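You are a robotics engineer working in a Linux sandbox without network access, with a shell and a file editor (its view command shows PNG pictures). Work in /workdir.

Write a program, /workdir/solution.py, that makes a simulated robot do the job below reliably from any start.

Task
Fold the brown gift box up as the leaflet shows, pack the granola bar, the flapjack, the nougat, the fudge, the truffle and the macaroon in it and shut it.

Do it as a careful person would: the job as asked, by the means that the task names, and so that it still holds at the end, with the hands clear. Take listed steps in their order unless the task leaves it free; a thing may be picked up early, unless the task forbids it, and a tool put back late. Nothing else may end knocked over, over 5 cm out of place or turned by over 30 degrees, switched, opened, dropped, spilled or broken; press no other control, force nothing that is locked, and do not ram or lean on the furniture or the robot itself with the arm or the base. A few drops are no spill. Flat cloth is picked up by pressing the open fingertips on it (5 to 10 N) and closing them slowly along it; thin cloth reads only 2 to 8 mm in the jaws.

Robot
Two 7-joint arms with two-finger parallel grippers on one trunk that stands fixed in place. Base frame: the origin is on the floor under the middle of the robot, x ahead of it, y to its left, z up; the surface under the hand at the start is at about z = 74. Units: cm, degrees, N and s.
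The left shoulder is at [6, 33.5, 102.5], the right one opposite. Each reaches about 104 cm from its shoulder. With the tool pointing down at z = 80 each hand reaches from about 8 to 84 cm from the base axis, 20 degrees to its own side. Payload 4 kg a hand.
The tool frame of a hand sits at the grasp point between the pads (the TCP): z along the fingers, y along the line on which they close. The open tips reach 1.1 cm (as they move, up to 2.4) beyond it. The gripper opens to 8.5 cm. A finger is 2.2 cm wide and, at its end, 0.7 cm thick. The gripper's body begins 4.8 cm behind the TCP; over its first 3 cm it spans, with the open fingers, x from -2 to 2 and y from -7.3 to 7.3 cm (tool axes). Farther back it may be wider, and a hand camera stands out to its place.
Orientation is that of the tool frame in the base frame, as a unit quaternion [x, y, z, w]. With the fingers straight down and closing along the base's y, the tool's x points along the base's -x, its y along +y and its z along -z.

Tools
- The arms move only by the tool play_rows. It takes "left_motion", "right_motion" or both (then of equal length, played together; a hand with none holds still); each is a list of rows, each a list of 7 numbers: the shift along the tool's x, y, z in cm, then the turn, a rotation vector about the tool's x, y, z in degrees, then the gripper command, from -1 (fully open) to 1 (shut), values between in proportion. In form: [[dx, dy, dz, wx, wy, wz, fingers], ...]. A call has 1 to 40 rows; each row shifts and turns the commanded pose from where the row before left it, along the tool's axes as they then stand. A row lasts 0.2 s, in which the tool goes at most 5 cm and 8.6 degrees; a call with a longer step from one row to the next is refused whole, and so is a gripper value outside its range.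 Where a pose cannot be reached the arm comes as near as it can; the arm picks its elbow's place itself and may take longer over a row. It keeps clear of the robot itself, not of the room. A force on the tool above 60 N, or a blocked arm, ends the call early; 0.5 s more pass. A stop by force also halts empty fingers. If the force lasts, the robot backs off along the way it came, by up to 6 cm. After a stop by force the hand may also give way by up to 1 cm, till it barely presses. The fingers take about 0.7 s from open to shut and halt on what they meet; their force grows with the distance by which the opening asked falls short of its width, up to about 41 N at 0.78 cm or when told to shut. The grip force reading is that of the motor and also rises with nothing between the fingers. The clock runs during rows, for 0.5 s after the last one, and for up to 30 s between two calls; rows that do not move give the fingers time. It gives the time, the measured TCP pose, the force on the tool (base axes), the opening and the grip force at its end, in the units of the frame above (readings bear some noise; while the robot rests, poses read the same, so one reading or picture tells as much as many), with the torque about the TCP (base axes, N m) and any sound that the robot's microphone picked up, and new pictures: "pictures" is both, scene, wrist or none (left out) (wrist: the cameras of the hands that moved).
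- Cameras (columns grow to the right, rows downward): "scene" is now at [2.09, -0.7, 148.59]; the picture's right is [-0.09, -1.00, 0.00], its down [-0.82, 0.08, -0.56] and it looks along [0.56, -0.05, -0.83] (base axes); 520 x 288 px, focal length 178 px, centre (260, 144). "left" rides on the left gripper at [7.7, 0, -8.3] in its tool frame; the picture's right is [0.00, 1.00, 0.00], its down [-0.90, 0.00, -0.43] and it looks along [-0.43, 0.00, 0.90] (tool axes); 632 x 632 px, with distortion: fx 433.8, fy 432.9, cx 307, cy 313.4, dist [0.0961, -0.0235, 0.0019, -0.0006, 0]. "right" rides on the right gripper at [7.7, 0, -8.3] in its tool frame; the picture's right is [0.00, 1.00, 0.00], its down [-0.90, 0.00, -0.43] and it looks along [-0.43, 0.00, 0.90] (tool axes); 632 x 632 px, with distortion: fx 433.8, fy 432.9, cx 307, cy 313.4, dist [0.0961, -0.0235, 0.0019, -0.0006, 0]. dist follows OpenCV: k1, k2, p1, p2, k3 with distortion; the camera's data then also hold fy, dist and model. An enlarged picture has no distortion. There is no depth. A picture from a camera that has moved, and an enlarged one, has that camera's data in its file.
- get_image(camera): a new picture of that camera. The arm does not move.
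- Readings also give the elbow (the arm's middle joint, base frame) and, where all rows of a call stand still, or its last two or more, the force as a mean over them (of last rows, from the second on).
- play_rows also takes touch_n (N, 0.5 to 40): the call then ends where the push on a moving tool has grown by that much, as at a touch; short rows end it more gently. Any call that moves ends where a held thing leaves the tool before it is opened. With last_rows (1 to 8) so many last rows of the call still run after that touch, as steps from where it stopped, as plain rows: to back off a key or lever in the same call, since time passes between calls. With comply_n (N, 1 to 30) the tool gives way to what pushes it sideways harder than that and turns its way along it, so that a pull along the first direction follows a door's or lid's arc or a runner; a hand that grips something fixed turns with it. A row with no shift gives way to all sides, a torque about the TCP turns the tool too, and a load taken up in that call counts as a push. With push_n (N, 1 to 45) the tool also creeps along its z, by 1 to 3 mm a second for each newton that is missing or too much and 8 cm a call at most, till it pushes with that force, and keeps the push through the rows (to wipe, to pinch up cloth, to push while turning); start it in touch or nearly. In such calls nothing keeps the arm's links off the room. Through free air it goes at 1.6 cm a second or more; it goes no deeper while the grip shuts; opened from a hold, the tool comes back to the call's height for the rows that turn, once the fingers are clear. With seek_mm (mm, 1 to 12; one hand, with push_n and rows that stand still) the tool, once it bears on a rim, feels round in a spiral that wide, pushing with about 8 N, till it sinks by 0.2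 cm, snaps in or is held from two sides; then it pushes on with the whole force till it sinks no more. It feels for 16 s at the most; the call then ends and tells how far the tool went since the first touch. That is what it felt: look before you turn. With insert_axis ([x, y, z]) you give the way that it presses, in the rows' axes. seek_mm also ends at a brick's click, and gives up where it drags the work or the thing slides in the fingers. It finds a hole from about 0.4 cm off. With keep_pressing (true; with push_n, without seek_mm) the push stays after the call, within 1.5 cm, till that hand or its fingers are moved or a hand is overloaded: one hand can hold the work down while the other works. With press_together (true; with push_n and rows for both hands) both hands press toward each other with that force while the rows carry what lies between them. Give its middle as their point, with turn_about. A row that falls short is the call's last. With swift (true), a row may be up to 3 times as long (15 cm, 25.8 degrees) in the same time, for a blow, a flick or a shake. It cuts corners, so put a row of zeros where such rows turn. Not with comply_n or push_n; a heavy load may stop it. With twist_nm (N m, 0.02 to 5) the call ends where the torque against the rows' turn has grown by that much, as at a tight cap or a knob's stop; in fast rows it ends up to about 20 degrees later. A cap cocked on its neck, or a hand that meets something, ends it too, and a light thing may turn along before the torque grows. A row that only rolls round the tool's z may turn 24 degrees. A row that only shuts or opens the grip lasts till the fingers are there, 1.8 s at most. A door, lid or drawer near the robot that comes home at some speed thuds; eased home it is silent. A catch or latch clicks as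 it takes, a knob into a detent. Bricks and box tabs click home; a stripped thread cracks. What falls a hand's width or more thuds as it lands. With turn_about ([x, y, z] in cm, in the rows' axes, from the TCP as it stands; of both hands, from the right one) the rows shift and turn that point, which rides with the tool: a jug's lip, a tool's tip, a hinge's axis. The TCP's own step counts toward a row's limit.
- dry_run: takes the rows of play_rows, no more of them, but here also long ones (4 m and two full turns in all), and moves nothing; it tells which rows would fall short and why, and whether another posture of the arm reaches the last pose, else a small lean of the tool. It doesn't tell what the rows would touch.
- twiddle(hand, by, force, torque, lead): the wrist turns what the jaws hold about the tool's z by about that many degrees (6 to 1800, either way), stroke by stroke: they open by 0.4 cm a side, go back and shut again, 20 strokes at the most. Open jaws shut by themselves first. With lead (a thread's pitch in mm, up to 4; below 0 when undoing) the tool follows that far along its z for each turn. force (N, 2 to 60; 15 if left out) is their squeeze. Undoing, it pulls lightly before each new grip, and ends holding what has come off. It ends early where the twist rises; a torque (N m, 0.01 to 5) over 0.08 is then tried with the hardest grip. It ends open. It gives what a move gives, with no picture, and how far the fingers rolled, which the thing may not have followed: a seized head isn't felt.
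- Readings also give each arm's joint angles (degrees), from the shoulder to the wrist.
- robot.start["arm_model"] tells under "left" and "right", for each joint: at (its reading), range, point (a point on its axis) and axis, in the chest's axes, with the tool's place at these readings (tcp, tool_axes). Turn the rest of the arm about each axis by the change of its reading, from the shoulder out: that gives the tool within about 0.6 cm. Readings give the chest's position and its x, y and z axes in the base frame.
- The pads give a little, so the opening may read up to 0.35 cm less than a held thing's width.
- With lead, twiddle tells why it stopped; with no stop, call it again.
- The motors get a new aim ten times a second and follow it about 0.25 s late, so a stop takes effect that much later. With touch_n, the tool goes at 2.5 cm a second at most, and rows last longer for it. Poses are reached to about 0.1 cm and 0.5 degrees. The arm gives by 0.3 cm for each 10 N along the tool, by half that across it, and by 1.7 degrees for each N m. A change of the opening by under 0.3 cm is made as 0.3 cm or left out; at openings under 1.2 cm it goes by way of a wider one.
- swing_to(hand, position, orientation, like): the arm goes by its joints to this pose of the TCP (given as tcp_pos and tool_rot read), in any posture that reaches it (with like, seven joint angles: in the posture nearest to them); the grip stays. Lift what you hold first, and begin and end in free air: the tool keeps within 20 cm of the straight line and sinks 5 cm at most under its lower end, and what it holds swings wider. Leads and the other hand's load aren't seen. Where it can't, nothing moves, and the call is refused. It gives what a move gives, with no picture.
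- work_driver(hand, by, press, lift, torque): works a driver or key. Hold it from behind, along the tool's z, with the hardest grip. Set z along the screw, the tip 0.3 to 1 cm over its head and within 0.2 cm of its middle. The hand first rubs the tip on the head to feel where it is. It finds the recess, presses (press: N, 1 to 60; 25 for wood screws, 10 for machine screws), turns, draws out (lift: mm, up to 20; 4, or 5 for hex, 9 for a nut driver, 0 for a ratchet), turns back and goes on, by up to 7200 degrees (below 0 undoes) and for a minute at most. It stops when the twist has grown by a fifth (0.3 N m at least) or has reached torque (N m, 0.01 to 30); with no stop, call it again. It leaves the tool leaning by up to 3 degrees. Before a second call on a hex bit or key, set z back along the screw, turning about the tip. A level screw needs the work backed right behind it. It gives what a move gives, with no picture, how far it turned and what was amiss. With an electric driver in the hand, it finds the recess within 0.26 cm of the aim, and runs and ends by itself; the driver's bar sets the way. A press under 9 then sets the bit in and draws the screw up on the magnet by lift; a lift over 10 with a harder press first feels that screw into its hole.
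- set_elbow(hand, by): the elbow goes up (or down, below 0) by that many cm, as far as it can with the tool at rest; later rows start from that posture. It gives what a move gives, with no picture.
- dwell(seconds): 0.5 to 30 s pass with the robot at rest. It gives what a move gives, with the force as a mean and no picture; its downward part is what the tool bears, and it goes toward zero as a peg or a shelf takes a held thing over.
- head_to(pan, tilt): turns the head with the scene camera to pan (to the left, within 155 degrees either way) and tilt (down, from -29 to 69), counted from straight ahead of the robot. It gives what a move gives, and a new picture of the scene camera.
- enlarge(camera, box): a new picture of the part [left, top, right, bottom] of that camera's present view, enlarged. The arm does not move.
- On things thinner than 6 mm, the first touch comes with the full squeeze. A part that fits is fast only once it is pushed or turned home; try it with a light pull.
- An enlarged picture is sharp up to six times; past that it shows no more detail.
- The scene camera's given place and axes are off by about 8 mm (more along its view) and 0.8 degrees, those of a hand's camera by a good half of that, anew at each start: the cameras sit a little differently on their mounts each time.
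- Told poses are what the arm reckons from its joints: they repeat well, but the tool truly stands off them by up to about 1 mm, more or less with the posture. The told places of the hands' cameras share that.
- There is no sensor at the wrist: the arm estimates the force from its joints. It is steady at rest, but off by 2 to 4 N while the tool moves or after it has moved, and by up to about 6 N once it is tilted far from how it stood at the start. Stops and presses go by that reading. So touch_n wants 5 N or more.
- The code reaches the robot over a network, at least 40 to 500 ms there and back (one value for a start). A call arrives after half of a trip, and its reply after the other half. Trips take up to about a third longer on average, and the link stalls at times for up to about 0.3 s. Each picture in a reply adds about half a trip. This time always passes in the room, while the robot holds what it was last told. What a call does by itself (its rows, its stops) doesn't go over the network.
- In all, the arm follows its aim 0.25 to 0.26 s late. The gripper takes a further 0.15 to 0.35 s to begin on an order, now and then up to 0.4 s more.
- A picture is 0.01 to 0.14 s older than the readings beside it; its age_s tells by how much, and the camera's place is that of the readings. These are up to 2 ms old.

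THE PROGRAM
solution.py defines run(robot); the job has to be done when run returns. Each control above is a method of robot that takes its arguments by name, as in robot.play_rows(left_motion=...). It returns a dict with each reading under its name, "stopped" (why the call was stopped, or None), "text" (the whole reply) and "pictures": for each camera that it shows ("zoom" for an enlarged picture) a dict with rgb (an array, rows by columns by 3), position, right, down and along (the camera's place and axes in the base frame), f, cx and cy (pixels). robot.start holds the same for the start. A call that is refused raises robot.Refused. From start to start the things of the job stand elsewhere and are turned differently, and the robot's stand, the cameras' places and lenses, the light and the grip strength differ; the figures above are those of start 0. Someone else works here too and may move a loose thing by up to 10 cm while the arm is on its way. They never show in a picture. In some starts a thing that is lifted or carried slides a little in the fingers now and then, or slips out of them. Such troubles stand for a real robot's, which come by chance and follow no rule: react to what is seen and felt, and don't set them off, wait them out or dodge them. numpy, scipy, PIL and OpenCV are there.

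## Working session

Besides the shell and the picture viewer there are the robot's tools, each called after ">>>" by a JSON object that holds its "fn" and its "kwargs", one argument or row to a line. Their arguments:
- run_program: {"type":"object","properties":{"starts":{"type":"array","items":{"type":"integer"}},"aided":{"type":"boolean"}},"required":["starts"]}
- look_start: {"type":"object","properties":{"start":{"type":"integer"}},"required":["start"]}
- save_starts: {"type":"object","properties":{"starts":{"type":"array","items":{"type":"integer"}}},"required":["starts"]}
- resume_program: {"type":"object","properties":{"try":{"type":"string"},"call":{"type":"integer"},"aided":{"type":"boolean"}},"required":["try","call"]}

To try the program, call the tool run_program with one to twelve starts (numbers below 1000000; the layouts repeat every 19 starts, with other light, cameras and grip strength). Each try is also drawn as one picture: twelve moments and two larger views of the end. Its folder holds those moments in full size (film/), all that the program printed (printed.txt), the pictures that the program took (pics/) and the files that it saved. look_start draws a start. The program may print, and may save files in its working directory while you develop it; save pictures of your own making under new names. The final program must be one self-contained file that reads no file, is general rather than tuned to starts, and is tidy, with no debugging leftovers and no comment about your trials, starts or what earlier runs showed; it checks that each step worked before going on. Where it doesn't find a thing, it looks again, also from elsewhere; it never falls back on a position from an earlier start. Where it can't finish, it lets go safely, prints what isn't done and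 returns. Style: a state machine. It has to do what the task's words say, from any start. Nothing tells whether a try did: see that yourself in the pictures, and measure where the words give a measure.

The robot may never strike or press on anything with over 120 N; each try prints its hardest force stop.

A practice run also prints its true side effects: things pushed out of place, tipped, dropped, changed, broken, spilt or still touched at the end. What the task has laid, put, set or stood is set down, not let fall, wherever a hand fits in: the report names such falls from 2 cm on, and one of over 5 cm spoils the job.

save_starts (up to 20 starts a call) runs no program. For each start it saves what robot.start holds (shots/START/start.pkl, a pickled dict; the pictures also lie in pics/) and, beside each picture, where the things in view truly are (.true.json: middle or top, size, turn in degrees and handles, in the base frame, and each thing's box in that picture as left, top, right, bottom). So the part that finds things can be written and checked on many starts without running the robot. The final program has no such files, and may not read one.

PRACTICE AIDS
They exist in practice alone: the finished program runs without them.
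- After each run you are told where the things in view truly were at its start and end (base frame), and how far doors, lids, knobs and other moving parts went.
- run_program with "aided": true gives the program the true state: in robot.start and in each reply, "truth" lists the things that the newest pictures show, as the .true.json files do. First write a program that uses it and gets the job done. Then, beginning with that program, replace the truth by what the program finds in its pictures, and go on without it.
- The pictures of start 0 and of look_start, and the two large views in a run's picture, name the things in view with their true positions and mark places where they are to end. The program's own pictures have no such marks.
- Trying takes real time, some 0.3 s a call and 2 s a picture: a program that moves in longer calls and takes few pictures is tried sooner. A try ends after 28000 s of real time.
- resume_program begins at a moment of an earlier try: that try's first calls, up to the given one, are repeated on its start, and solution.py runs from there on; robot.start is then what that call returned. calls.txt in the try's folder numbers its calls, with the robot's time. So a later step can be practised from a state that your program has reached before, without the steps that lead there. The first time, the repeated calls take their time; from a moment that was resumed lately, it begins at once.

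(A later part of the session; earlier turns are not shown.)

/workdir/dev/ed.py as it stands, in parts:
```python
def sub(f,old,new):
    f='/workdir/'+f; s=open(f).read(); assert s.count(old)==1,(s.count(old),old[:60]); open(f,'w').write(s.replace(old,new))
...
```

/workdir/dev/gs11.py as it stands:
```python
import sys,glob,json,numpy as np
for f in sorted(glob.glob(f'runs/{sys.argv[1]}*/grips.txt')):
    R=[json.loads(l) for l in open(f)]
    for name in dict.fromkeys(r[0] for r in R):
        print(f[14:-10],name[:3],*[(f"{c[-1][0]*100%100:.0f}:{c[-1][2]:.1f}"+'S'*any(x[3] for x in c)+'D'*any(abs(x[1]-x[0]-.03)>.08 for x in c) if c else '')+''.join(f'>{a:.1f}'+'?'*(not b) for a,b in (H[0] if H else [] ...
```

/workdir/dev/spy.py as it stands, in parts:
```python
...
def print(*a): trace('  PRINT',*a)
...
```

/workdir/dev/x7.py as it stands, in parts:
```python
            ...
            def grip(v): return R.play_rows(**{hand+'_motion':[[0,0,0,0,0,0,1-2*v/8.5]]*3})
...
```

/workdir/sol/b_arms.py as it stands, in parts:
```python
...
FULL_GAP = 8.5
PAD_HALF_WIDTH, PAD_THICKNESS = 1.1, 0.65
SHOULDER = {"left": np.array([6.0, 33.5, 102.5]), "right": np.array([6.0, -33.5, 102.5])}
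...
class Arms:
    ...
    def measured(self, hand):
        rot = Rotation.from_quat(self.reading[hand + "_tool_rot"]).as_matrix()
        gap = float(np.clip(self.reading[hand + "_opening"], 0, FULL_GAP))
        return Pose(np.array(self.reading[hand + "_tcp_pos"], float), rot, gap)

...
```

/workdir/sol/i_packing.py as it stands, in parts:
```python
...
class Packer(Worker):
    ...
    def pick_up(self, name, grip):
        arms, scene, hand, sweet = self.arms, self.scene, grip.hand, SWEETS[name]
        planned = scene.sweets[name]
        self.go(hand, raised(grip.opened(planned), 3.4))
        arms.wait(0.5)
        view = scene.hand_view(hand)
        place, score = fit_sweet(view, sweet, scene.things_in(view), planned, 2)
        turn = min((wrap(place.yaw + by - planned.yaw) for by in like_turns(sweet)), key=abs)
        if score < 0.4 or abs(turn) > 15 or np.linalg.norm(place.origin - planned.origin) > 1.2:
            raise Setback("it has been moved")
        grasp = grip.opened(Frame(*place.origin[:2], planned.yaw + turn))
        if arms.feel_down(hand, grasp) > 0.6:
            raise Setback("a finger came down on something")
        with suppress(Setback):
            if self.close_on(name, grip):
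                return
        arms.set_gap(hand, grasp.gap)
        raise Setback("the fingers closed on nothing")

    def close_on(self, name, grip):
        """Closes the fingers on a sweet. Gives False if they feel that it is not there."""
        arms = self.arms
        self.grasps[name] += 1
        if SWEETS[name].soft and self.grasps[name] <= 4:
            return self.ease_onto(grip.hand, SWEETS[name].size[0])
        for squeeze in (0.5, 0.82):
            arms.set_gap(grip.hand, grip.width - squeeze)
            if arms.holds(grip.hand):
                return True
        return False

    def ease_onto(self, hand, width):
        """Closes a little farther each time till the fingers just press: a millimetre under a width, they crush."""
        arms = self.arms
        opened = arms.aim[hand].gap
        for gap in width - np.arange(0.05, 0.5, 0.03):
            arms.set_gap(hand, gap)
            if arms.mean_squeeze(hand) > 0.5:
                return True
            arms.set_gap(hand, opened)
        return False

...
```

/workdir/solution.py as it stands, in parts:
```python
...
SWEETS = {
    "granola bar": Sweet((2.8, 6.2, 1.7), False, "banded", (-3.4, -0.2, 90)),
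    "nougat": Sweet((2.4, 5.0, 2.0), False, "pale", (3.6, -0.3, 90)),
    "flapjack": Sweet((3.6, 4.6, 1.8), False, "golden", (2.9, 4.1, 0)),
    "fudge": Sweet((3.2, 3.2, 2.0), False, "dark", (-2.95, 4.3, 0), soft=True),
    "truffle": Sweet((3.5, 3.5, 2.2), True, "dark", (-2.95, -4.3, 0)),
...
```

>>> {"fn": "run_program", "kwargs": {
  "starts": [128,118,45,53,49,113],
  "aided": true
}}

```text
start 128: the program ran to its end; ended at 1260 s after 720 calls; force stops 0; side effects: none; picture: runs/083_start128/film.png
truly, at the start (base frame, cm): brown gift box middle [46.7, -3.3, 74.1], turned -174.0 degrees; granola bar middle [60.5, 17.6, 74.8], turned -135.0 degrees; brown gift box inside top [46.7, -3.5, 74.3], turned -174.0 degrees; flapjack middle [69.1, 14.8, 74.9], turned -3.0 degrees; nougat middle [66.0, -16.9, 75.0], turned 130.0 degrees; fudge middle [68.4, 6.7, 75.0], turned 86.0 degrees; truffle middle [68.7, -2.4, 75.1], turned 14.0 degrees; macaroon middle [74.2, -31.6, 75.1], turned 136.0 degrees; brown gift box inner wall middle [45.2, 12.6, 74.1], turned to 0.0 degrees (shut 90.0, open 0.0); brown gift box lid middle [48.7, -23.8, 74.1], turned to 0.0 degrees (shut 90.0, open 0.0); brown gift box wall top middle [45.4, 10.0, 74.1], turned to -0.0 degrees (shut 90.0, open 0.0); brown gift box lid flap middle [49.6, -33.4, 74.1], turned to 0.0 degrees (shut 90.0, open 0.0); brown gift box front wall middle [45.7, 7.2, 74.1], turned to -0.0 degrees (shut 90.0, open 0.0); brown gift box right lid wing middle [38.7, -25.1, 74.1], turned to 0.0 degrees (shut 90.0, open 0.0); brown gift box left front ear middle [56.7, 8.5, 74.1], turned to -0.0 degrees (shut 90.0, open 0.0); brown gift box left lid wing middle [58.7, -23.2, 74.1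], turned to 0.0 degrees (shut 90.0, open 0.0)
truly, at the end (base frame, cm): brown gift box middle [46.7, -3.3, 74.1], turned -174.0 degrees; granola bar middle [43.2, -3.8, 75.1], turned -85.0 degrees; brown gift box inside top [46.7, -3.5, 74.3], turned -174.0 degrees; flapjack middle [49.9, -6.9, 75.2], turned -175.0 degrees; nougat middle [50.7, -1.8, 75.3], turned 91.0 degrees; fudge middle [68.4, 6.7, 75.0], turned 86.0 degrees; truffle middle [68.7, -2.4, 75.1], turned 14.0 degrees; macaroon middle [49.4, 1.2, 75.4], turned 101.0 degrees; brown gift box lid flap middle [49.6, -33.4, 74.1], turned to 0.0 degrees (shut 90.0, open 0.0); brown gift box lid middle [48.7, -23.9, 74.2], turned to -0.0 degrees (shut 90.0, open 0.0); brown gift box right lid wing middle [38.7, -25.1, 74.2], turned to -0.0 degrees (shut 90.0, open 0.0); brown gift box left lid wing middle [58.7, -23.2, 74.2], turned to 0.0 degrees (shut 90.0, open 0.0); brown gift box back wall middle [47.7, -13.8, 74.2], turned to 0.0 degrees (shut 90.0, open 0.0); brown gift box right back ear middle [36.7, -14.9, 74.2], turned to 0.0 degrees (shut 90.0, open 0.0); brown gift box left back ear middle [58.7, -12.7, 74.2], turned to 0.0 degrees (shut 90.0, open 0.0); brown gift box inner wall middle [45.2, 12.6, 74.2], turned to -0.0 degrees (shut 90.0, open 0.0)
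truly, parts that move: brown gift box inner wall turns from 90 (shut) to 0 (open) degrees: 0 at the start, 0 to 0 on the way, -0 at the end; brown gift box lid turns from 90 (shut) to 0 (open) degrees: 0 at the start, 0 to 0 on the way, -0 at the end; brown gift box wall top turns from 90 (shut) to 0 (open) degrees: -0 at the start, -0 to -0 on the way, -0 at the end; brown gift box lid flap turns from 90 (shut) to 0 (open) degrees: 0 at the start, 0 to 0 on the way, 0 at the end; brown gift box front wall turns from 90 (shut) to 0 (open) degrees: -0 at the start, -0 to -0 on the way, 0 at the end; brown gift box right lid wing turns from 90 (shut) to 0 (open) degrees: 0 at the start, 0 to 0 on the way, -0 at the end; brown gift box left front ear turns from 90 (shut) to 0 (open) degrees: -0 at the start, -0 to -0 on the way, 0 at the end; brown gift box left lid wing turns from 90 (shut) to 0 (open) degrees: 0 at the start, 0 to 0 on the way, 0 at the end

start 118: the program ran to its end; ended at 1256 s after 763 calls; force stops 0; side effects: gift bar broken; gift flapjack broken; gift nougat broken; picture: runs/083_start118/film.png
truly, at the start (base frame, cm): brown gift box middle [47.1, -8.3, 74.1], turned 157.0 degrees; granola bar middle [58.8, 11.8, 74.8], turned -86.0 degrees; brown gift box inside top [47.1, -8.5, 74.3], turned 157.0 degrees; flapjack middle [73.7, 13.1, 74.9], turned -173.0 degrees; nougat middle [75.4, 19.7, 75.0], turned -87.0 degrees; fudge middle [77.3, -15.0, 75.0], turned 88.0 degrees; truffle middle [69.5, -22.3, 75.1], turned 122.0 degrees; macaroon middle [74.5, -6.3, 75.1], turned -172.0 degrees; brown gift box left back ear middle [53.2, -22.3, 74.1], turned to 0.0 degrees (shut 90.0, open 0.0); brown gift box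 left lid wing middle [48.2, -31.5, 74.1], turned to 0.0 degrees (shut 90.0, open 0.0); brown gift box back wall middle [43.0, -18.0, 74.1], turned to -0.0 degrees (shut 90.0, open 0.0); brown gift box lid middle [39.0, -27.3, 74.1], turned to -0.0 degrees (shut 90.0, open 0.0); brown gift box left side middle [57.3, -12.6, 74.1], turned to -0.0 degrees (shut 90.0, open 0.0); brown gift box lid flap middle [35.3, -36.1, 74.1], turned to 0.0 degrees (shut 90.0, open 0.0); brown gift box right lid wing middle [29.7, -23.6, 74.1], turned to 0.0 degrees (shut 90.0, open 0.0); brown gift box right back ear middle [32.8, -13.6, 74.1], turned to 0.0 degrees (shut 90.0, open 0.0)
truly, at the end (base frame, cm): brown gift box middle [47.1, -8.3, 74.1], turned 157.0 degrees; granola bar middle [44.1, -6.7, 75.1], turned 157.0 degrees; brown gift box inside top [47.1, -8.5, 74.3], turned 157.0 degrees; flapjack middle [48.3, -13.0, 75.2], turned 157.0 degrees; nougat middle [51.4, -8.0, 75.3], turned -123.0 degrees; fudge middle [77.3, -15.0, 75.0], turned 88.0 degrees; truffle middle [69.5, -22.3, 75.1], turned 122.0 degrees; macaroon middle [65.1, -14.1, 75.1], turned 105.0 degrees; brown gift box left lid wing middle [48.2, -31.5, 74.2], turned to 0.0 degrees (shut 90.0, open 0.0); brown gift box lid middle [39.0, -27.3, 74.2], turned to -0.0 degrees (shut 90.0, open 0.0); brown gift box lid flap middle [35.3, -36.1, 74.1], turned to 0.0 degrees (shut 90.0, open 0.0); brown gift box left back ear middle [53.2, -22.3, 74.2], turned to 0.0 degrees (shut 90.0, open 0.0); brown gift box back wall middle [43.0, -18.0, 74.2], turned to 0.0 degrees (shut 90.0, open 0.0); brown gift box right lid wing middle [29.7, -23.6, 74.2], turned to -0.0 degrees (shut 90.0, open 0.0); brown gift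 box right back ear middle [32.8, -13.6, 74.2], turned to 0.0 degrees (shut 90.0, open 0.0); brown gift box left side middle [57.3, -12.6, 74.2], turned to 0.0 degrees (shut 90.0, open 0.0)
truly, parts that move: brown gift box left back ear turns from 90 (shut) to 0 (open) degrees: 0 at the start, 0 to 0 on the way, 0 at the end; brown gift box left lid wing turns from 90 (shut) to 0 (open) degrees: 0 at the start, 0 to 0 on the way, 0 at the end; brown gift box back wall turns from 90 (shut) to 0 (open) degrees: -0 at the start, -0 to -0 on the way, 0 at the end; brown gift box lid turns from 90 (shut) to 0 (open) degrees: -0 at the start, -0 to -0 on the way, -0 at the end; brown gift box left side turns from 90 (shut) to 0 (open) degrees: -0 at the start, -0 to -0 on the way, 0 at the end; brown gift box lid flap turns from 90 (shut) to 0 (open) degrees: 0 at the start, 0 to 0 on the way, 0 at the end; brown gift box right lid wing turns from 90 (shut) to 0 (open) degrees: 0 at the start, 0 to 0 on the way, -0 at the end; brown gift box right back ear turns from 90 (shut) to 0 (open) degrees: 0 at the start, 0 to 0 on the way, 0 at the end

start 45: the program ran to its end; ended at 921 s after 617 calls; force stops 0; side effects: gift bar broken; gift nougat broken; picture: runs/083_start45/film.png
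truly, at the start (base frame, cm): brown gift box middle [43.5, -13.4, 74.1], turned 21.0 degrees; granola bar middle [61.6, 13.8, 74.8], turned 173.0 degrees; brown gift box inside top [43.4, -13.2, 74.3], turned 21.0 degrees; flapjack middle [70.0, 8.1, 74.9], turned -94.0 degrees; nougat middle [67.0, -21.6, 75.0], turned -147.0 degrees; fudge middle [72.2, -28.0, 75.0], turned 168.0 degrees; truffle middle [67.6, -40.1, 75.1], turned -121.0 degrees; macaroon middle [60.4, -5.7, 75.1], turned 63.0 degrees; brown gift box right lid wing middle [45.2, 9.8, 74.1], turned to 0.0 degrees (shut 90.0, open 0.0); brown gift box right back ear middle [49.9, 0.4, 74.1], turned to 0.0 degrees (shut 90.0, open 0.0); brown gift box inner wall middle [49.3, -28.3, 74.1], turned to 0.0 degrees (shut 90.0, open 0.0); brown gift box wall top middle [48.3, -25.8, 74.1], turned to -0.0 degrees (shut 90.0, open 0.0); brown gift box lid middle [36.0, 5.8, 74.1], turned to -0.0 degrees (shut 90.0, open 0.0); brown gift box lid flap middle [32.5, 14.8, 74.1], turned to 0.0 degrees (shut 90.0, open 0.0); brown gift box front wall middle [47.3, -23.2, 74.1], turned to -0.0 degrees (shut 90.0, open 0.0); brown gift box back wall middle [39.6, -3.5, 74.1], turned to -0.0 degrees (shut 90.0, open 0.0)
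truly, at the end (base frame, cm): brown gift box middle [43.5, -13.4, 74.1], turned 21.0 degrees; granola bar middle [40.5, -14.6, 75.1], turned 112.0 degrees; brown gift box inside top [43.4, -13.2, 74.3], turned 21.0 degrees; flapjack middle [44.8, -8.3, 75.2], turned 22.0 degrees; nougat middle [46.9, -11.9, 75.3], turned 109.0 degrees; fudge middle [72.2, -28.0, 75.0], turned 168.0 degrees; truffle middle [67.6, -40.1, 75.1], turned -121.0 degrees; macaroon middle [47.6, -15.9, 75.4], turned -105.0 degrees; brown gift box inner wall middle [49.3, -28.3, 74.2], turned to -0.0 degrees (shut 90.0, open 0.0); brown gift box wall top middle [48.3, -25.8, 74.2], turned to -0.0 degrees (shut 90.0, open 0.0); brown gift box front wall middle [47.3, -23.2, 74.2], turned to 0.0 degrees (shut 90.0, open 0.0); brown gift box left front ear middle [37.1, -27.4, 74.2], turned to 0.0 degrees (shut 90.0, open 0.0); brown gift box right front ear middle [57.7, -19.4, 74.2], turned to 0.0 degrees (shut 90.0, open 0.0); brown gift box left side middle [33.2, -17.4, 74.2], turned to 0.0 degrees (shut 90.0, open 0.0); brown gift box right side middle [53.8, -9.4, 74.2], turned to 0.0 degrees (shut 90.0, open 0.0); brown gift box lid flap middle [32.5, 14.8, 74.1], turned to 0.0 degrees (shut 90.0, open 0.0)
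truly, parts that move: brown gift box right lid wing turns from 90 (shut) to 0 (open) degrees: 0 at the start, 0 to 0 on the way, 0 at the end; brown gift box right back ear turns from 90 (shut) to 0 (open) degrees: 0 at the start, 0 to 0 on the way, 0 at the end; brown gift box inner wall turns from 90 (shut) to 0 (open) degrees: 0 at the start, 0 to 0 on the way, -0 at the end; brown gift box wall top turns from 90 (shut) to 0 (open) degrees: -0 at the start, -0 to -0 on the way, -0 at the end; brown gift box lid turns from 90 (shut) to 0 (open) degrees: -0 at the start, -0 to -0 on the way, -0 at the end; brown gift box lid flap turns from 90 (shut) to 0 (open) degrees: 0 at the start, 0 to 0 on the way, 0 at the end; brown gift box front wall turns from 90 (shut) to 0 (open) degrees: -0 at the start, -0 to -0 on the way, 0 at the end; brown gift box back wall turns from 90 (shut) to 0 (open) degrees: -0 at the start, -0 to -0 on the way, 0 at the end

start 53: the program ran to its end; ended at 1069 s after 822 calls; force stops 0; side effects: gift bar broken; gift nougat broken; picture: runs/083_start53/film.png
truly, at the start (base frame, cm): brown gift box middle [39.6, -0.1, 74.1], turned -20.0 degrees; granola bar middle [64.2, 27.6, 74.8], turned -101.0 degrees; brown gift box inside top [39.7, 0.0, 74.3], turned -20.0 degrees; flapjack middle [64.6, 7.7, 74.9], turned -40.0 degrees; nougat middle [66.8, -4.8, 75.0], turned -16.0 degrees; fudge middle [59.7, -15.2, 75.0], turned 88.0 degrees; truffle middle [53.7, -30.5, 75.1], turned 109.0 degrees; macaroon middle [61.3, -1.1, 75.1], turned 16.0 degrees; brown gift box right front ear middle [46.4, -14.0, 74.1], turned to -0.0 degrees (shut 90.0, open 0.0); brown gift box lid flap middle [49.8, 28.3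, 74.1], turned to 0.0 degrees (shut 90.0, open 0.0); brown gift box lid middle [46.6, 19.3, 74.1], turned to 0.0 degrees (shut 90.0, open 0.0); brown gift box right side middle [50.0, -3.9, 74.1], turned to 0.0 degrees (shut 90.0, open 0.0); brown gift box inner wall middle [34.2, -15.2, 74.1], turned to 0.0 degrees (shut 90.0, open 0.0); brown gift box right lid wing middle [56.1, 16.2, 74.1], turned to 0.0 degrees (shut 90.0, open 0.0); brown gift box left lid wing middle [37.2, 23.0, 74.1], turned to 0.0 degrees (shut 90.0, open 0.0); brown gift box wall top middle [35.1, -12.7, 74.1], turned to -0.0 degrees (shut 90.0, open 0.0)
truly, at the end (base frame, cm): brown gift box middle [39.7, 0.1, 74.1], turned -20.0 degrees; granola bar middle [36.6, 1.3, 75.1], turned 160.0 degrees; brown gift box inside top [39.7, 0.2, 74.3], turned -20.0 degrees; flapjack middle [43.9, 3.0, 75.2], turned 160.0 degrees; nougat middle [40.2, -3.1, 75.3], turned -6.0 degrees; fudge middle [59.7, -15.2, 75.0], turned 88.0 degrees; truffle middle [53.7, -30.5, 75.1], turned 109.0 degrees; macaroon middle [55.2, -7.8, 75.1], turned 150.0 degrees; brown gift box lid flap middle [49.9, 28.5, 74.1], turned to 0.0 degrees (shut 90.0, open 0.0); brown gift box left lid wing middle [37.3, 23.2, 74.2], turned to 0.0 degrees (shut 90.0, open 0.0); brown gift box right front ear middle [46.4, -13.8, 74.2], turned to 0.0 degrees (shut 90.0, open 0.0); brown gift box lid middle [46.6, 19.5, 74.2], turned to -0.0 degrees (shut 90.0, open 0.0); brown gift box inner wall middle [34.2, -15.0, 74.2], turned to -0.0 degrees (shut 90.0, open 0.0); brown gift box wall top middle [35.2, -12.5, 74.2], turned to -0.0 degrees (shut 90.0, open 0.0); brown gift box front wall middle [36.1, -9.9, 74.2], turned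 to 0.0 degrees (shut 90.0, open 0.0); brown gift box right lid wing middle [56.2, 16.4, 74.2], turned to 0.0 degrees (shut 90.0, open 0.0)
truly, parts that move: brown gift box right front ear turns from 90 (shut) to 0 (open) degrees: -0 at the start, -0 to -0 on the way, 0 at the end; brown gift box lid flap turns from 90 (shut) to 0 (open) degrees: 0 at the start, 0 to 0 on the way, 0 at the end; brown gift box lid turns from 90 (shut) to 0 (open) degrees: 0 at the start, 0 to 0 on the way, -0 at the end; brown gift box right side turns from 90 (shut) to 0 (open) degrees: 0 at the start, 0 to 0 on the way, 0 at the end; brown gift box inner wall turns from 90 (shut) to 0 (open) degrees: 0 at the start, 0 to 0 on the way, -0 at the end; brown gift box right lid wing turns from 90 (shut) to 0 (open) degrees: 0 at the start, 0 to 0 on the way, 0 at the end; brown gift box left lid wing turns from 90 (shut) to 0 (open) degrees: 0 at the start, 0 to 0 on the way, 0 at the end; brown gift box wall top turns from 90 (shut) to 0 (open) degrees: -0 at the start, -0 to -0 on the way, -0 at the end

start 49: the program ran to its end; ended at 1018 s after 747 calls; force stops 0; side effects: none; picture: runs/083_start49/film.png
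truly, at the start (base frame, cm): brown gift box middle [37.5, -9.6, 74.1], turned -11.0 degrees; granola bar middle [65.8, 16.6, 74.8], turned 91.0 degrees; brown gift box inside top [37.5, -9.4, 74.3], turned -11.0 degrees; flapjack middle [64.1, 7.6, 74.9], turned -141.0 degrees; nougat middle [57.6, -5.0, 75.0], turned 98.0 degrees; fudge middle [66.5, -4.3, 75.0], turned -31.0 degrees; truffle middle [64.8, -19.8, 75.1], turned -29.0 degrees; macaroon middle [57.5, -15.5, 75.1], turned -169.0 degrees; brown gift box right lid wing middle [51.2, 9.1, 74.1], turned to 0.0 degrees (shut 90.0, open 0.0); brown gift box lid middle [41.3, 10.7, 74.1], turned to 0.0 degrees (shut 90.0, open 0.0); brown gift box lid flap middle [43.0, 20.1, 74.1], turned to 0.0 degrees (shut 90.0, open 0.0); brown gift box right back ear middle [50.3, -1.3, 74.1], turned to 0.0 degrees (shut 90.0, open 0.0); brown gift box right front ear middle [46.3, -22.2, 74.1], turned to -0.0 degrees (shut 90.0, open 0.0); brown gift box back wall middle [39.4, 0.8, 74.1], turned to -0.0 degrees (shut 90.0, open 0.0); brown gift box left lid wing middle [31.5, 12.8, 74.1], turned to 0.0 degrees (shut 90.0, open 0.0); brown gift box inner wall middle [34.5, -25.3, 74.1], turned to 0.0 degrees (shut 90.0, open 0.0)
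truly, at the end (base frame, cm): brown gift box middle [37.4, -9.6, 74.1], turned -11.0 degrees; granola bar middle [34.0, -9.3, 75.1], turned 79.0 degrees; brown gift box inside top [37.5, -9.5, 74.3], turned -11.0 degrees; flapjack middle [40.9, -5.9, 75.2], turned -101.0 degrees; nougat middle [38.8, -13.6, 75.3], turned -15.0 degrees; fudge middle [66.5, -4.3, 75.0], turned -31.0 degrees; macaroon middle [54.5, -21.1, 75.1], turned 135.0 degrees; brown gift box right front ear middle [46.3, -22.2, 74.2], turned to 0.0 degrees (shut 90.0, open 0.0); brown gift box inner wall middle [34.5, -25.4, 74.2], turned to -0.0 degrees (shut 90.0, open 0.0); brown gift box wall top middle [35.0, -22.7, 74.2], turned to -0.0 degrees (shut 90.0, open 0.0); brown gift box front wall middle [35.5, -20.0, 74.2], turned to 0.0 degrees (shut 90.0, open 0.0); brown gift box lid flap middle [43.0, 20.1, 74.1], turned to 0.0 degrees (shut 90.0, open 0.0); brown gift box right side middle [48.3, -11.7, 74.2], turned to 0.0 degrees (shut 90.0, open 0.0); brown gift box left front ear middle [24.6, -18.1, 74.2], turned to 0.0 degrees (shut 90.0, open 0.0); brown gift box lid middle [41.3, 10.6, 74.2], turned to -0.0 degrees (shut 90.0, open 0.0); brown gift box left lid wing middle [31.4, 12.8, 74.2], turned to 0.0 degrees (shut 90.0, open 0.0)
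truly, parts that move: brown gift box right lid wing turns from 90 (shut) to 0 (open) degrees: 0 at the start, 0 to 0 on the way, 0 at the end; brown gift box lid turns from 90 (shut) to 0 (open) degrees: 0 at the start, 0 to 0 on the way, -0 at the end; brown gift box lid flap turns from 90 (shut) to 0 (open) degrees: 0 at the start, 0 to 0 on the way, 0 at the end; brown gift box right back ear turns from 90 (shut) to 0 (open) degrees: 0 at the start, 0 to 0 on the way, 0 at the end; brown gift box right front ear turns from 90 (shut) to 0 (open) degrees: -0 at the start, -0 to -0 on the way, 0 at the end; brown gift box back wall turns from 90 (shut) to 0 (open) degrees: -0 at the start, -0 to -0 on the way, 0 at the end; brown gift box left lid wing turns from 90 (shut) to 0 (open) degrees: 0 at the start, 0 to 0 on the way, 0 at the end; brown gift box inner wall turns from 90 (shut) to 0 (open) degrees: 0 at the start, 0 to 0 on the way, -0 at the end

start 113: the program ran to its end; ended at 949 s after 706 calls; force stops 0; side effects: gift flapjack broken; picture: runs/083_start113/film.png
truly, at the start (base frame, cm): brown gift box middle [46.6, -14.1, 74.1], turned -10.0 degrees; granola bar middle [68.0, 22.2, 74.8], turned 65.0 degrees; brown gift box inside top [46.6, -13.9, 74.3], turned -10.0 degrees; flapjack middle [70.9, 12.0, 74.9], turned 75.0 degrees; nougat middle [70.2, -4.1, 75.0], turned -85.0 degrees; fudge middle [66.7, -18.7, 75.0], turned -163.0 degrees; truffle middle [76.1, -25.3, 75.1], turned -136.0 degrees; macaroon middle [65.6, -10.9, 75.1], turned 126.0 degrees; brown gift box front wall middle [44.7, -24.5, 74.1], turned to -0.0 degrees (shut 90.0, open 0.0); brown gift box wall top middle [44.2, -27.2, 74.1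], turned to -0.0 degrees (shut 90.0, open 0.0); brown gift box inner wall middle [43.8, -29.9, 74.1], turned to 0.0 degrees (shut 90.0, open 0.0); brown gift box lid flap middle [52.0, 15.6, 74.1], turned to 0.0 degrees (shut 90.0, open 0.0); brown gift box right front ear middle [55.6, -26.6, 74.1], turned to -0.0 degrees (shut 90.0, open 0.0); brown gift box lid middle [50.3, 6.2, 74.1], turned to 0.0 degrees (shut 90.0, open 0.0); brown gift box left front ear middle [33.8, -22.7, 74.1], turned to -0.0 degrees (shut 90.0, open 0.0); brown gift box right side middle [57.5, -16.1, 74.1], turned to 0.0 degrees (shut 90.0, open 0.0)
truly, at the end (base frame, cm): brown gift box middle [46.6, -14.1, 74.1], turned -10.0 degrees; granola bar middle [43.1, -13.8, 75.1], turned 80.0 degrees; brown gift box inside top [46.6, -13.9, 74.3], turned -10.0 degrees; flapjack middle [50.2, -10.8, 75.2], turned 80.0 degrees; nougat middle [48.5, -16.2, 75.3], turned -108.0 degrees; fudge middle [66.7, -18.7, 75.0], turned -163.0 degrees; truffle middle [76.1, -25.3, 75.1], turned -136.0 degrees; macaroon middle [48.9, -19.3, 76.1], turned 164.0 degrees; brown gift box inner wall middle [43.8, -29.9, 74.2], turned to -0.0 degrees (shut 90.0, open 0.0); brown gift box wall top middle [44.2, -27.2, 74.2], turned to -0.0 degrees (shut 90.0, open 0.0); brown gift box front wall middle [44.7, -24.5, 74.2], turned to 0.0 degrees (shut 90.0, open 0.0); brown gift box right front ear middle [55.6, -26.6, 74.2], turned to 0.0 degrees (shut 90.0, open 0.0); brown gift box left front ear middle [33.8, -22.7, 74.2], turned to 0.0 degrees (shut 90.0, open 0.0); brown gift box right side middle [57.5, -16.1, 74.2], turned to 0.0 degrees (shut 90.0, open 0.0); brown gift box left side middle [35.7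, -12.1, 74.2], turned to 0.0 degrees (shut 90.0, open 0.0); brown gift box lid flap middle [52.0, 15.6, 74.1], turned to 0.0 degrees (shut 90.0, open 0.0)
truly, parts that move: brown gift box front wall turns from 90 (shut) to 0 (open) degrees: -0 at the start, -0 to -0 on the way, 0 at the end; brown gift box wall top turns from 90 (shut) to 0 (open) degrees: -0 at the start, -0 to -0 on the way, -0 at the end; brown gift box inner wall turns from 90 (shut) to 0 (open) degrees: 0 at the start, 0 to 0 on the way, -0 at the end; brown gift box lid flap turns from 90 (shut) to 0 (open) degrees: 0 at the start, 0 to 0 on the way, 0 at the end; brown gift box right front ear turns from 90 (shut) to 0 (open) degrees: -0 at the start, -0 to -0 on the way, 0 at the end; brown gift box lid turns from 90 (shut) to 0 (open) degrees: 0 at the start, 0 to 0 on the way, -0 at the end; brown gift box left front ear turns from 90 (shut) to 0 (open) degrees: -0 at the start, -0 to -0 on the way, 0 at the end; brown gift box right side turns from 90 (shut) to 0 (open) degrees: 0 at the start, 0 to 0 on the way, 0 at the end
```

```bash
cd /workdir && cp tmp/solution_071.py solution.py; python dev/gs11.py $(ls runs | tail -1 | cut -c1-3)
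```

```text
113 gra 72:1.6>1.5 75:1.2>1.1 75:0.5>0.2 75:1.1>1.3 75:0.7>1.0
113 nou 35:0.7>1.2 35:1.2>1.1 32:1.8>2.0 35:0.9>1.6
113 fla 55:15.1D>14.8 55:16.7D>16.7 55:16.6D>16.8 55:16.7D>16.5 55:15.3D>15.3 55:18.5D>18.4
113 mac 45:0.6>0.7 42:0.6>1.1[something is in th d0.5 t0 @506] 36:0.9>0.9 45:0.9>1.9[something is in th d0.3 t0 @574] 42:0.6>0.6 45:1.0>1.4[something is in th d0.9 t0 @631] 33:0.9>1.2 45:0.8>0.0[off 0.4 t54 @703]
118 gra 75:37.0D>36.7 75:42.7D>42.5 [it is nowhere to b @112] [it is nowhere to b @134] [it is nowhere to b @156] [it is nowhere to b @178]
118 nou 35:42.8D>42.4 [it has been moved d7.7 t0 @217] 35:1.2>1.1 35:0.8>0.9
118 fla 55:17.3D>17.5 52:1.1>1.1 55:0.5>1.1 52:1.7>1.4 55:1.2>1.3 52:1.4>1.5
118 mac 42:0.8>0.9 36:1.6>1.9[something is in th d0.1 t0 @512] 30:1.3D>1.4 42:1.2>1.6[something is in th d0.1 t0 @599] 39:1.3>1.2 36:1.6>1.8[something is in th d0.1 t0 @679] 33:1.2>1.3 42:0.5>1.1[something is in th d0.2 t0 @760]
128 gra 72:1.1>1.5 75:1.3>1.1 72:1.8>1.8 72:1.2>1.5 75:0.6>0.2 75:0.9>0.8
128 nou 32:1.8>1.8 35:0.8>1.2 35:1.0>1.1 32:1.6>1.9
128 fla 52:1.0>1.2 55:0.6>1.0 55:0.6>0.7 55:0.8>0.9 55:1.1>0.9 55:0.6>1.1
128 mac 36:0.9>0.8 36:1.4>2.2[something is in th d0.2 t0 @568] 39:0.6>0.2 42:1.4>1.6[something is in th d0.1 t0 @635] 39:1.5>1.5 45:0.7>0.2[something is in th d18.4 t0 @695] [a finger came down d0.0 t0 @706] [a finger came down d0.0 t0 @717]
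45 gra 75:41.9D>41.6 72:2.1>1.9 [it is nowhere to b @118] [it is nowhere to b @140] [it is nowhere to b @162] [it is nowhere to b @184]
45 nou 35:41.9D>41.8 [it has been moved d7.6 t0 @223] 35:41.8D>41.9 35:1.2>1.3
45 fla 55:0.9>0.9 55:0.9>0.8 55:0.6>1.4 55:0.7>1.1? 55:0.6>0.7 52:1.6>1.1?
45 mac 39:1.5>1.6 42:1.6>1.8 [a finger came down d0.0 t0 @518] [a finger came down d0.0 t0 @529] 39:0.8>1.0 45:0.7>0.8 [a finger came down d0.0 t0 @603] [a finger came down d0.0 t0 @614]
49 gra 72:1.8>1.9 75:0.6>0.8 75:0.6>0.2 72:1.4>1.5 72:1.2>1.0 72:1.1>1.1
49 nou 35:26.8D>26.8 35:26.9D>26.8 35:27.1D>26.8 35:26.9D>27.0
49 fla 55:21.9D>22.4 55:16.8D>19.3 55:16.8D>17.2 55:16.5D>16.6 55:16.9D>16.9 55:16.7D>16.9
49 mac 45:0.6>0.1 33:1.2>1.4[something is in th d0.0 t0 @530] 30:1.6>1.3 42:0.9>0.9[something is in th d0.1 t0 @616] 39:1.2>1.1 45:1.1>0.8[something is in th d0.2 t0 @676] 45:1.0>1.1 36:0.8>0.5[something is in th d0.1 t0 @744]
53 gra 75:33.6D>35.2 75:1.2>0.8 75:41.8D>41.7 72:1.5>1.6 [it is nowhere to b @174] [it is nowhere to b @197]
53 nou 35:41.9D>41.7 35:1.2>1.2 35:40.7D>40.7 35:1.7>1.4
53 fla 52:1.9>1.7 55:26.7D>26.9 55:27.3D>27.2 55:25.0D>25.2 55:25.1D>24.9 55:0.8>1.0
53 mac 33:1.1>1.5 42:1.4>0.7[something is in th d0.2 t0 @563] 42:1.1>1.0 36:0.9>0.8[something is in th d0.2 t0 @641] 33:1.1>1.1 36:0.7>0.6[something is in th d0.1 t0 @736] 30:1.3>1.5 45:0.6>0.9[something is in th d0.1 t0 @819]
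```

```bash
cd /workdir; python - <<'P'
import glob,json
for f in sorted(glob.glob('runs/083*/grips.txt')):
    print(f[14:-10],*{(n[:3],x[0],round(x[1],1)) for l in open(f) for n,h,lean,c,*_ in [json.loads(l)] for x in c if abs(x[1]-x[0]-.03)>.08})
import sys; sys.path.insert(0,'dev')
from ed import sub
sub('sol/i_packing.py','SWEETS[name].size[0])\n        for squeeze','max(SWEETS[name].size))\n        for squeeze')
sub('sol/i_packing.py','''            if self.close_on(name, grip):
                return
''','''            if self.close_on(name, grip):
                if arms.measured(hand).gap < grip.width - PAD_GIVE:
                    print(f"{name}: it feels too thin and may be squashed")
                return
''')
sub('sol/b_arms.py','PAD_HALF_WIDTH, PAD_THICKNESS = 1.1, 0.65','PAD_HALF_WIDTH, PAD_THICKNESS, PAD_GIVE = 1.1, 0.65, 0.35')
sub('sol/i_packing.py','"""Closes a little farther each time till the fingers just press: a millimetre under a width, they crush."""','"""Closes a hair farther each time till the fingers just press; a millimetre too far would crush soft food."""')
P
grep -h "pick_up/feel_down" -A1 runs/083_start45/moves.txt | head -3 | cut -c1-170
dev/mk final && cp solution.py tmp/solution_084.py && cp -r sol tmp/sol_084 && diff tmp/solution_071.py solution.py
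```

```text
113 ('fla', 3.55, 3.9) ('fla', 3.55, 3.8)
118 ('gra', 2.75, 4.4) ('nou', 2.35, 3.5) ('mac', 3.42, 3.4) ('gra', 2.75, 4.0) ('fla', 3.55, 3.9)
128
45 ('gra', 2.75, 4.2) ('nou', 2.35, 3.6)
49 ('nou', 2.35, 4.6) ('fla', 3.55, 4.1)
53 ('gra', 2.75, 4.2) ('nou', 2.35, 3.5) ('gra', 2.75, 4.8) ('nou', 2.35, 3.4) ('fla', 3.55, 4.3)
44 77 transfer/pick_up/feel_down l [26.7 18.6  1.2] lag [-0.06  0.03 -0.04] F [-0.  1.  0.] 8.5 0 E -22 S[26.7 18.6  0.8] 151 t0 j7 [0, 19] 
45 79 pick_up/close_on/ease_onto/set_gap l [26.7 18.5  0.5] lag [-0.   -0.04  0.3 ] F [-2.  3.  5.] 4.48 41 E -22 S[26.7 18.6  0.9] 152 t0 j7 [0, 19] 
--
101c101
< PAD_HALF_WIDTH, PAD_THICKNESS = 1.1, 0.65
---
> PAD_HALF_WIDTH, PAD_THICKNESS, PAD_GIVE = 1.1, 0.65, 0.35
216a217,224
>     def mean_squeeze(self, hand):
>         """The grip force, read often enough to tell a light touch from the noise."""
>         forces = []
>         for _ in range(4):
>             self.wait(0.5)
>             forces.append(self.reading[hand + "_finger_force"])
>         return np.mean(forces)
> 
653c661
<     "truffle": Sweet((3.5, 3.5, 2.2), True, "dark", (-2.95, -4.3, 0)),
---
>     "truffle": Sweet((3.5, 3.5, 2.2), True, "dark", (-2.95, -4.3, 0), soft=True),
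1387a1396,1397
>                 if arms.measured(hand).gap < grip.width - PAD_GIVE:
>                     print(f"{name}: it feels too thin and may be squashed")
1396,1399c1406,1407
<         if SWEETS[name].soft and self.grasps[name] <= 3:
<             # Less than a millimetre under its width, the jaws hold it with a touch too light to feel.
<             arms.set_gap(grip.hand, grip.width - 0.08)
<             return True
---
>         if SWEETS[name].soft and self.grasps[name] <= 4:
>             return self.ease_onto(grip.hand, max(SWEETS[name].size))
1403a1412,1422
>         return False
> 
>     def ease_onto(self, hand, width):
>         """Closes a hair farther each time till the fingers just press; a millimetre too far would crush soft food."""
>         arms = self.arms
>         opened = arms.aim[hand].gap
>         for gap in width - np.arange(0.05, 0.5, 0.03):
>             arms.set_gap(hand, gap)
>             if arms.mean_squeeze(hand) > 0.5:
>                 return True
>             arms.set_gap(hand, opened)
```

>>> {"fn": "run_program", "kwargs": {
  "starts": [140,141,142,143,144,145,146,147,148,149,150,151],
  "aided": false
}}

```text
start 140: the program ran to its end; ended at 817 s after 431 calls; force stops 0; side effects: none; picture: runs/084_start140/film.png
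truly, at the start (base frame, cm): brown gift box middle [43.5, -13.4, 74.1], turned 21.0 degrees; granola bar middle [61.6, 13.8, 74.8], turned 173.0 degrees; brown gift box inside top [43.4, -13.2, 74.3], turned 21.0 degrees; flapjack middle [70.0, 8.1, 74.9], turned -94.0 degrees; nougat middle [67.0, -21.7, 75.0], turned -147.0 degrees; fudge middle [72.2, -28.0, 75.0], turned 168.0 degrees; truffle middle [67.6, -40.1, 75.1], turned -121.0 degrees; macaroon middle [60.4, -5.7, 75.1], turned 63.0 degrees; brown gift box right lid wing middle [45.2, 9.8, 74.1], turned to 0.0 degrees (shut 90.0, open 0.0); brown gift box right back ear middle [49.9, 0.4, 74.1], turned to 0.0 degrees (shut 90.0, open 0.0); brown gift box inner wall middle [49.3, -28.3, 74.1], turned to 0.0 degrees (shut 90.0, open 0.0); brown gift box wall top middle [48.3, -25.8, 74.1], turned to -0.0 degrees (shut 90.0, open 0.0); brown gift box front wall middle [47.3, -23.2, 74.1], turned to -0.0 degrees (shut 90.0, open 0.0); brown gift box lid middle [36.0, 5.8, 74.1], turned to -0.0 degrees (shut 90.0, open 0.0); brown gift box left front ear middle [37.1, -27.4, 74.1], turned to -0.0 degrees (shut 90.0, open 0.0); brown gift box back wall middle [39.6, -3.5, 74.1], turned to -0.0 degrees (shut 90.0, open 0.0)
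truly, at the end (base frame, cm): brown gift box middle [43.7, -15.4, 74.1], turned 1.0 degrees; granola bar middle [40.4, -15.5, 75.1], turned 91.0 degrees; brown gift box inside top [43.7, -15.2, 74.3], turned 1.0 degrees; flapjack middle [46.8, -11.0, 75.2], turned -179.0 degrees; nougat middle [47.5, -15.4, 75.3], turned -89.0 degrees; brown gift box wall top middle [43.8, -23.2, 79.0], turned to 83.2 degrees (shut 90.0, open 0.0); brown gift box front wall middle [43.8, -23.6, 76.6], turned to 89.4 degrees (shut 90.0, open 0.0); brown gift box inner wall middle [43.8, -22.8, 76.7], turned to 95.9 degrees (shut 90.0, open 0.0); brown gift box lid flap middle [43.8, -22.4, 76.6], turned to 85.7 degrees (shut 90.0, open 0.0); brown gift box right front ear middle [49.6, -23.2, 76.6], turned to 89.6 degrees (shut 90.0, open 0.0); brown gift box lid middle [43.7, -14.7, 78.7], turned to 94.0 degrees (shut 90.0, open 0.0); brown gift box right lid wing middle [51.8, -14.8, 76.9], turned to 92.8 degrees (shut 90.0, open 0.0); brown gift box right side middle [52.4, -15.3, 76.6], turned to 89.5 degrees (shut 90.0, open 0.0); brown gift box left lid wing middle [35.6, -15.0, 76.9], turned to 92.8 degrees (shut 90.0, open 0.0); brown gift box left side middle [35.1, -15.5, 76.6], turned to 89.6 degrees (shut 90.0, open 0.0); brown gift box back wall middle [43.6, -7.1, 76.6], turned to 87.5 degrees (shut 90.0, open 0.0)
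truly, parts that move: brown gift box right lid wing turns from 90 (shut) to 0 (open) degrees: 0 at the start, 0 to 157.7 on the way, 92.8 at the end; brown gift box right back ear turns from 90 (shut) to 0 (open) degrees: 0 at the start, -27.7 to 150.4 on the way, 89.4 at the end; brown gift box inner wall turns from 90 (shut) to 0 (open) degrees: 0 at the start, 0 to 119.5 on the way, 95.9 at the end; brown gift box wall top turns from 90 (shut) to 0 (open) degrees: -0 at the start, -0 to 83.3 on the way, 83.2 at the end; brown gift box front wall turns from 90 (shut) to 0 (open) degrees: -0 at the start, -0 to 90.7 on the way, 89.4 at the end; brown gift box lid turns from 90 (shut) to 0 (open) degrees: -0 at the start, -0.8 to 94 on the way, 94 at the end; brown gift box left front ear turns from 90 (shut) to 0 (open) degrees: -0 at the start, -61.2 to 151.7 on the way, 89.6 at the end; brown gift box back wall turns from 90 (shut) to 0 (open) degrees: -0 at the start, -0 to 90.5 on the way, 87.5 at the end
The box is folded, packed and shut.

start 141: the program ran to its end; ended at 894 s after 439 calls; force stops 0; side effects: none; picture: runs/084_start141/film.png
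truly, at the start (base frame, cm): brown gift box middle [42.7, -3.0, 74.1], turned 37.0 degrees; granola bar middle [64.6, 14.4, 74.8], turned -170.0 degrees; brown gift box inside top [42.6, -2.9, 74.3], turned 37.0 degrees; flapjack middle [65.5, 6.3, 74.9], turned 164.0 degrees; nougat middle [59.1, -31.6, 75.0], turned -38.0 degrees; fudge middle [72.5, -11.9, 75.0], turned 14.0 degrees; truffle middle [64.5, -24.0, 75.1], turned 159.0 degrees; macaroon middle [58.7, -21.0, 75.1], turned 91.0 degrees; brown gift box right back ear middle [45.0, 12.1, 74.1], turned to 0.0 degrees (shut 90.0, open 0.0); brown gift box right side middle [51.5, 3.7, 74.1], turned to 0.0 degrees (shut 90.0, open 0.0); brown gift box right lid wing middle [37.9, 19.7, 74.1], turned to 0.0 degrees (shut 90.0, open 0.0); brown gift box back wall middle [36.2, 5.4, 74.1], turned to -0.0 degrees (shut 90.0, open 0.0); brown gift box right front ear middle [58.0, -4.8, 74.1], turned to -0.0 degrees (shut 90.0, open 0.0); brown gift box lid middle [30.1, 13.4, 74.1], turned to -0.0 degrees (shut 90.0, open 0.0); brown gift box front wall middle [49.1, -11.4, 74.1], turned to -0.0 degrees (shut 90.0, open 0.0); brown gift box lid flap middle [24.3, 21.0, 74.1], turned to 0.0 degrees (shut 90.0, open 0.0)
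truly, at the end (base frame, cm): brown gift box middle [44.1, -0.5, 74.1], turned 1.0 degrees; granola bar middle [40.7, -0.6, 75.1], turned -89.0 degrees; brown gift box inside top [44.1, -0.3, 74.3], turned 1.0 degrees; flapjack middle [47.1, 3.7, 75.2], turned -179.0 degrees; nougat middle [47.8, -0.5, 75.3], turned -89.0 degrees; fudge middle [40.9, 3.9, 75.3], turned 92.0 degrees; truffle middle [41.2, -4.9, 75.4], turned -109.0 degrees; macaroon middle [47.1, -4.5, 75.4], turned -178.0 degrees; brown gift box wall top middle [44.3, -8.3, 79.0], turned to 80.4 degrees (shut 90.0, open 0.0); brown gift box front wall middle [44.3, -8.7, 76.6], turned to 89.5 degrees (shut 90.0, open 0.0); brown gift box inner wall middle [44.3, -8.0, 76.7], turned to 98.6 degrees (shut 90.0, open 0.0); brown gift box lid flap middle [44.3, -7.6, 76.8], turned to 88.5 degrees (shut 90.0, open 0.0); brown gift box right front ear middle [50.1, -8.2, 76.6], turned to 89.6 degrees (shut 90.0, open 0.0); brown gift box lid middle [44.1, 0.1, 78.9], turned to 91.5 degrees (shut 90.0, open 0.0); brown gift box back wall middle [43.9, 7.7, 76.6], turned to 89.2 degrees (shut 90.0, open 0.0); brown gift box right back ear middle [49.9, 7.5, 76.6], turned to 89.5 degrees (shut 90.0, open 0.0)
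truly, parts that move: brown gift box right back ear turns from 90 (shut) to 0 (open) degrees: 0 at the start, -27.9 to 149.7 on the way, 89.5 at the end; brown gift box right side turns from 90 (shut) to 0 (open) degrees: 0 at the start, 0 to 146.6 on the way, 89.2 at the end; brown gift box right lid wing turns from 90 (shut) to 0 (open) degrees: 0 at the start, 0 to 155.9 on the way, 91.9 at the end; brown gift box back wall turns from 90 (shut) to 0 (open) degrees: -0 at the start, -0 to 90.5 on the way, 89.2 at the end; brown gift box right front ear turns from 90 (shut) to 0 (open) degrees: -0 at the start, -27.9 to 151.1 on the way, 89.6 at the end; brown gift box lid turns from 90 (shut) to 0 (open) degrees: -0 at the start, -2.3 to 91.5 on the way, 91.5 at the end; brown gift box front wall turns from 90 (shut) to 0 (open) degrees: -0 at the start, -0 to 91.7 on the way, 89.5 at the end; brown gift box lid flap turns from 90 (shut) to 0 (open) degrees: 0 at the start, 0 to 115.5 on the way, 88.5 at the end
nougat: it has been moved
The box is folded, packed and shut.

start 142: the program ran to its end; ended at 765 s after 437 calls; force stops 0; side effects: none; picture: runs/084_start142/film.png
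truly, at the start (base frame, cm): brown gift box middle [39.9, -2.8, 74.1], turned 2.0 degrees; granola bar middle [65.5, 21.8, 74.8], turned 134.0 degrees; brown gift box inside top [39.9, -2.6, 74.3], turned 2.0 degrees; flapjack middle [58.9, 7.9, 74.9], turned 7.0 degrees; nougat middle [57.1, -19.9, 75.0], turned 150.0 degrees; fudge middle [67.4, -6.0, 75.0], turned 7.0 degrees; truffle middle [64.5, -23.3, 75.1], turned 149.0 degrees; macaroon middle [60.0, -6.2, 75.1], turned 59.0 degrees; brown gift box right lid wing middle [49.3, 18.4, 74.1], turned to 0.0 degrees (shut 90.0, open 0.0); brown gift box lid middle [39.3, 17.8, 74.1], turned to 0.0 degrees (shut 90.0, open 0.0); brown gift box lid flap middle [39.0, 27.4, 74.1], turned to 0.0 degrees (shut 90.0, open 0.0); brown gift box right back ear middle [50.6, 8.0, 74.1], turned to 0.0 degrees (shut 90.0, open 0.0); brown gift box back wall middle [39.6, 7.8, 74.1], turned to -0.0 degrees (shut 90.0, open 0.0); brown gift box left lid wing middle [29.2, 17.8, 74.1], turned to 0.0 degrees (shut 90.0, open 0.0); brown gift box inner wall middle [40.3, -18.8, 74.1], turned to 0.0 degrees (shut 90.0, open 0.0); brown gift box right front ear middle [51.2, -13.2, 74.1], turned to -0.0 degrees (shut 90.0, open 0.0)
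truly, at the end (base frame, cm): brown gift box middle [38.4, -6.2, 74.1], turned -2.0 degrees; flapjack middle [41.4, -2.0, 75.2], turned -2.0 degrees; brown gift box wall top middle [38.1, -14.1, 79.0], turned to 79.9 degrees (shut 90.0, open 0.0); brown gift box right front ear middle [43.9, -14.2, 76.6], turned to 89.6 degrees (shut 90.0, open 0.0); brown gift box front wall middle [38.1, -14.4, 76.6], turned to 89.5 degrees (shut 90.0, open 0.0); brown gift box inner wall middle [38.1, -13.7, 76.7], turned to 99.1 degrees (shut 90.0, open 0.0); brown gift box lid flap middle [38.2, -13.3, 76.7], turned to 88.7 degrees (shut 90.0, open 0.0); brown gift box lid middle [38.4, -5.7, 78.8], turned to 91.4 degrees (shut 90.0, open 0.0); brown gift box right lid wing middle [46.5, -6.2, 77.0], turned to 93.0 degrees (shut 90.0, open 0.0); brown gift box right side middle [47.0, -6.5, 76.6], turned to 89.3 degrees (shut 90.0, open 0.0); brown gift box left lid wing middle [30.3, -5.7, 77.0], turned to 92.5 degrees (shut 90.0, open 0.0); brown gift box left side middle [29.7, -6.0, 76.6], turned to 89.3 degrees (shut 90.0, open 0.0); brown gift box back wall middle [38.6, 2.0, 76.6], turned to 89.6 degrees (shut 90.0, open 0.0)
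truly, parts that move: brown gift box right lid wing turns from 90 (shut) to 0 (open) degrees: 0 at the start, 0 to 158 on the way, 93 at the end; brown gift box lid turns from 90 (shut) to 0 (open) degrees: 0 at the start, -2 to 91.4 on the way, 91.4 at the end; brown gift box lid flap turns from 90 (shut) to 0 (open) degrees: 0 at the start, 0 to 115.1 on the way, 88.7 at the end; brown gift box right back ear turns from 90 (shut) to 0 (open) degrees: 0 at the start, -27.9 to 150.6 on the way, 89.6 at the end; brown gift box back wall turns from 90 (shut) to 0 (open) degrees: -0 at the start, -0 to 90.5 on the way, 89.6 at the end; brown gift box left lid wing turns from 90 (shut) to 0 (open) degrees: 0 at the start, 0 to 157.1 on the way, 92.5 at the end; brown gift box inner wall turns from 90 (shut) to 0 (open) degrees: 0 at the start, 0 to 123.2 on the way, 99.1 at the end; brown gift box right front ear turns from 90 (shut) to 0 (open) degrees: -0 at the start, -27.9 to 150.8 on the way, 89.6 at the end
flapjack: it slipped out of the fingers
The box is folded, packed and shut.

start 143: the program ran to its end; ended at 796 s after 445 calls; force stops 0; side effects: none; picture: runs/084_start143/film.png
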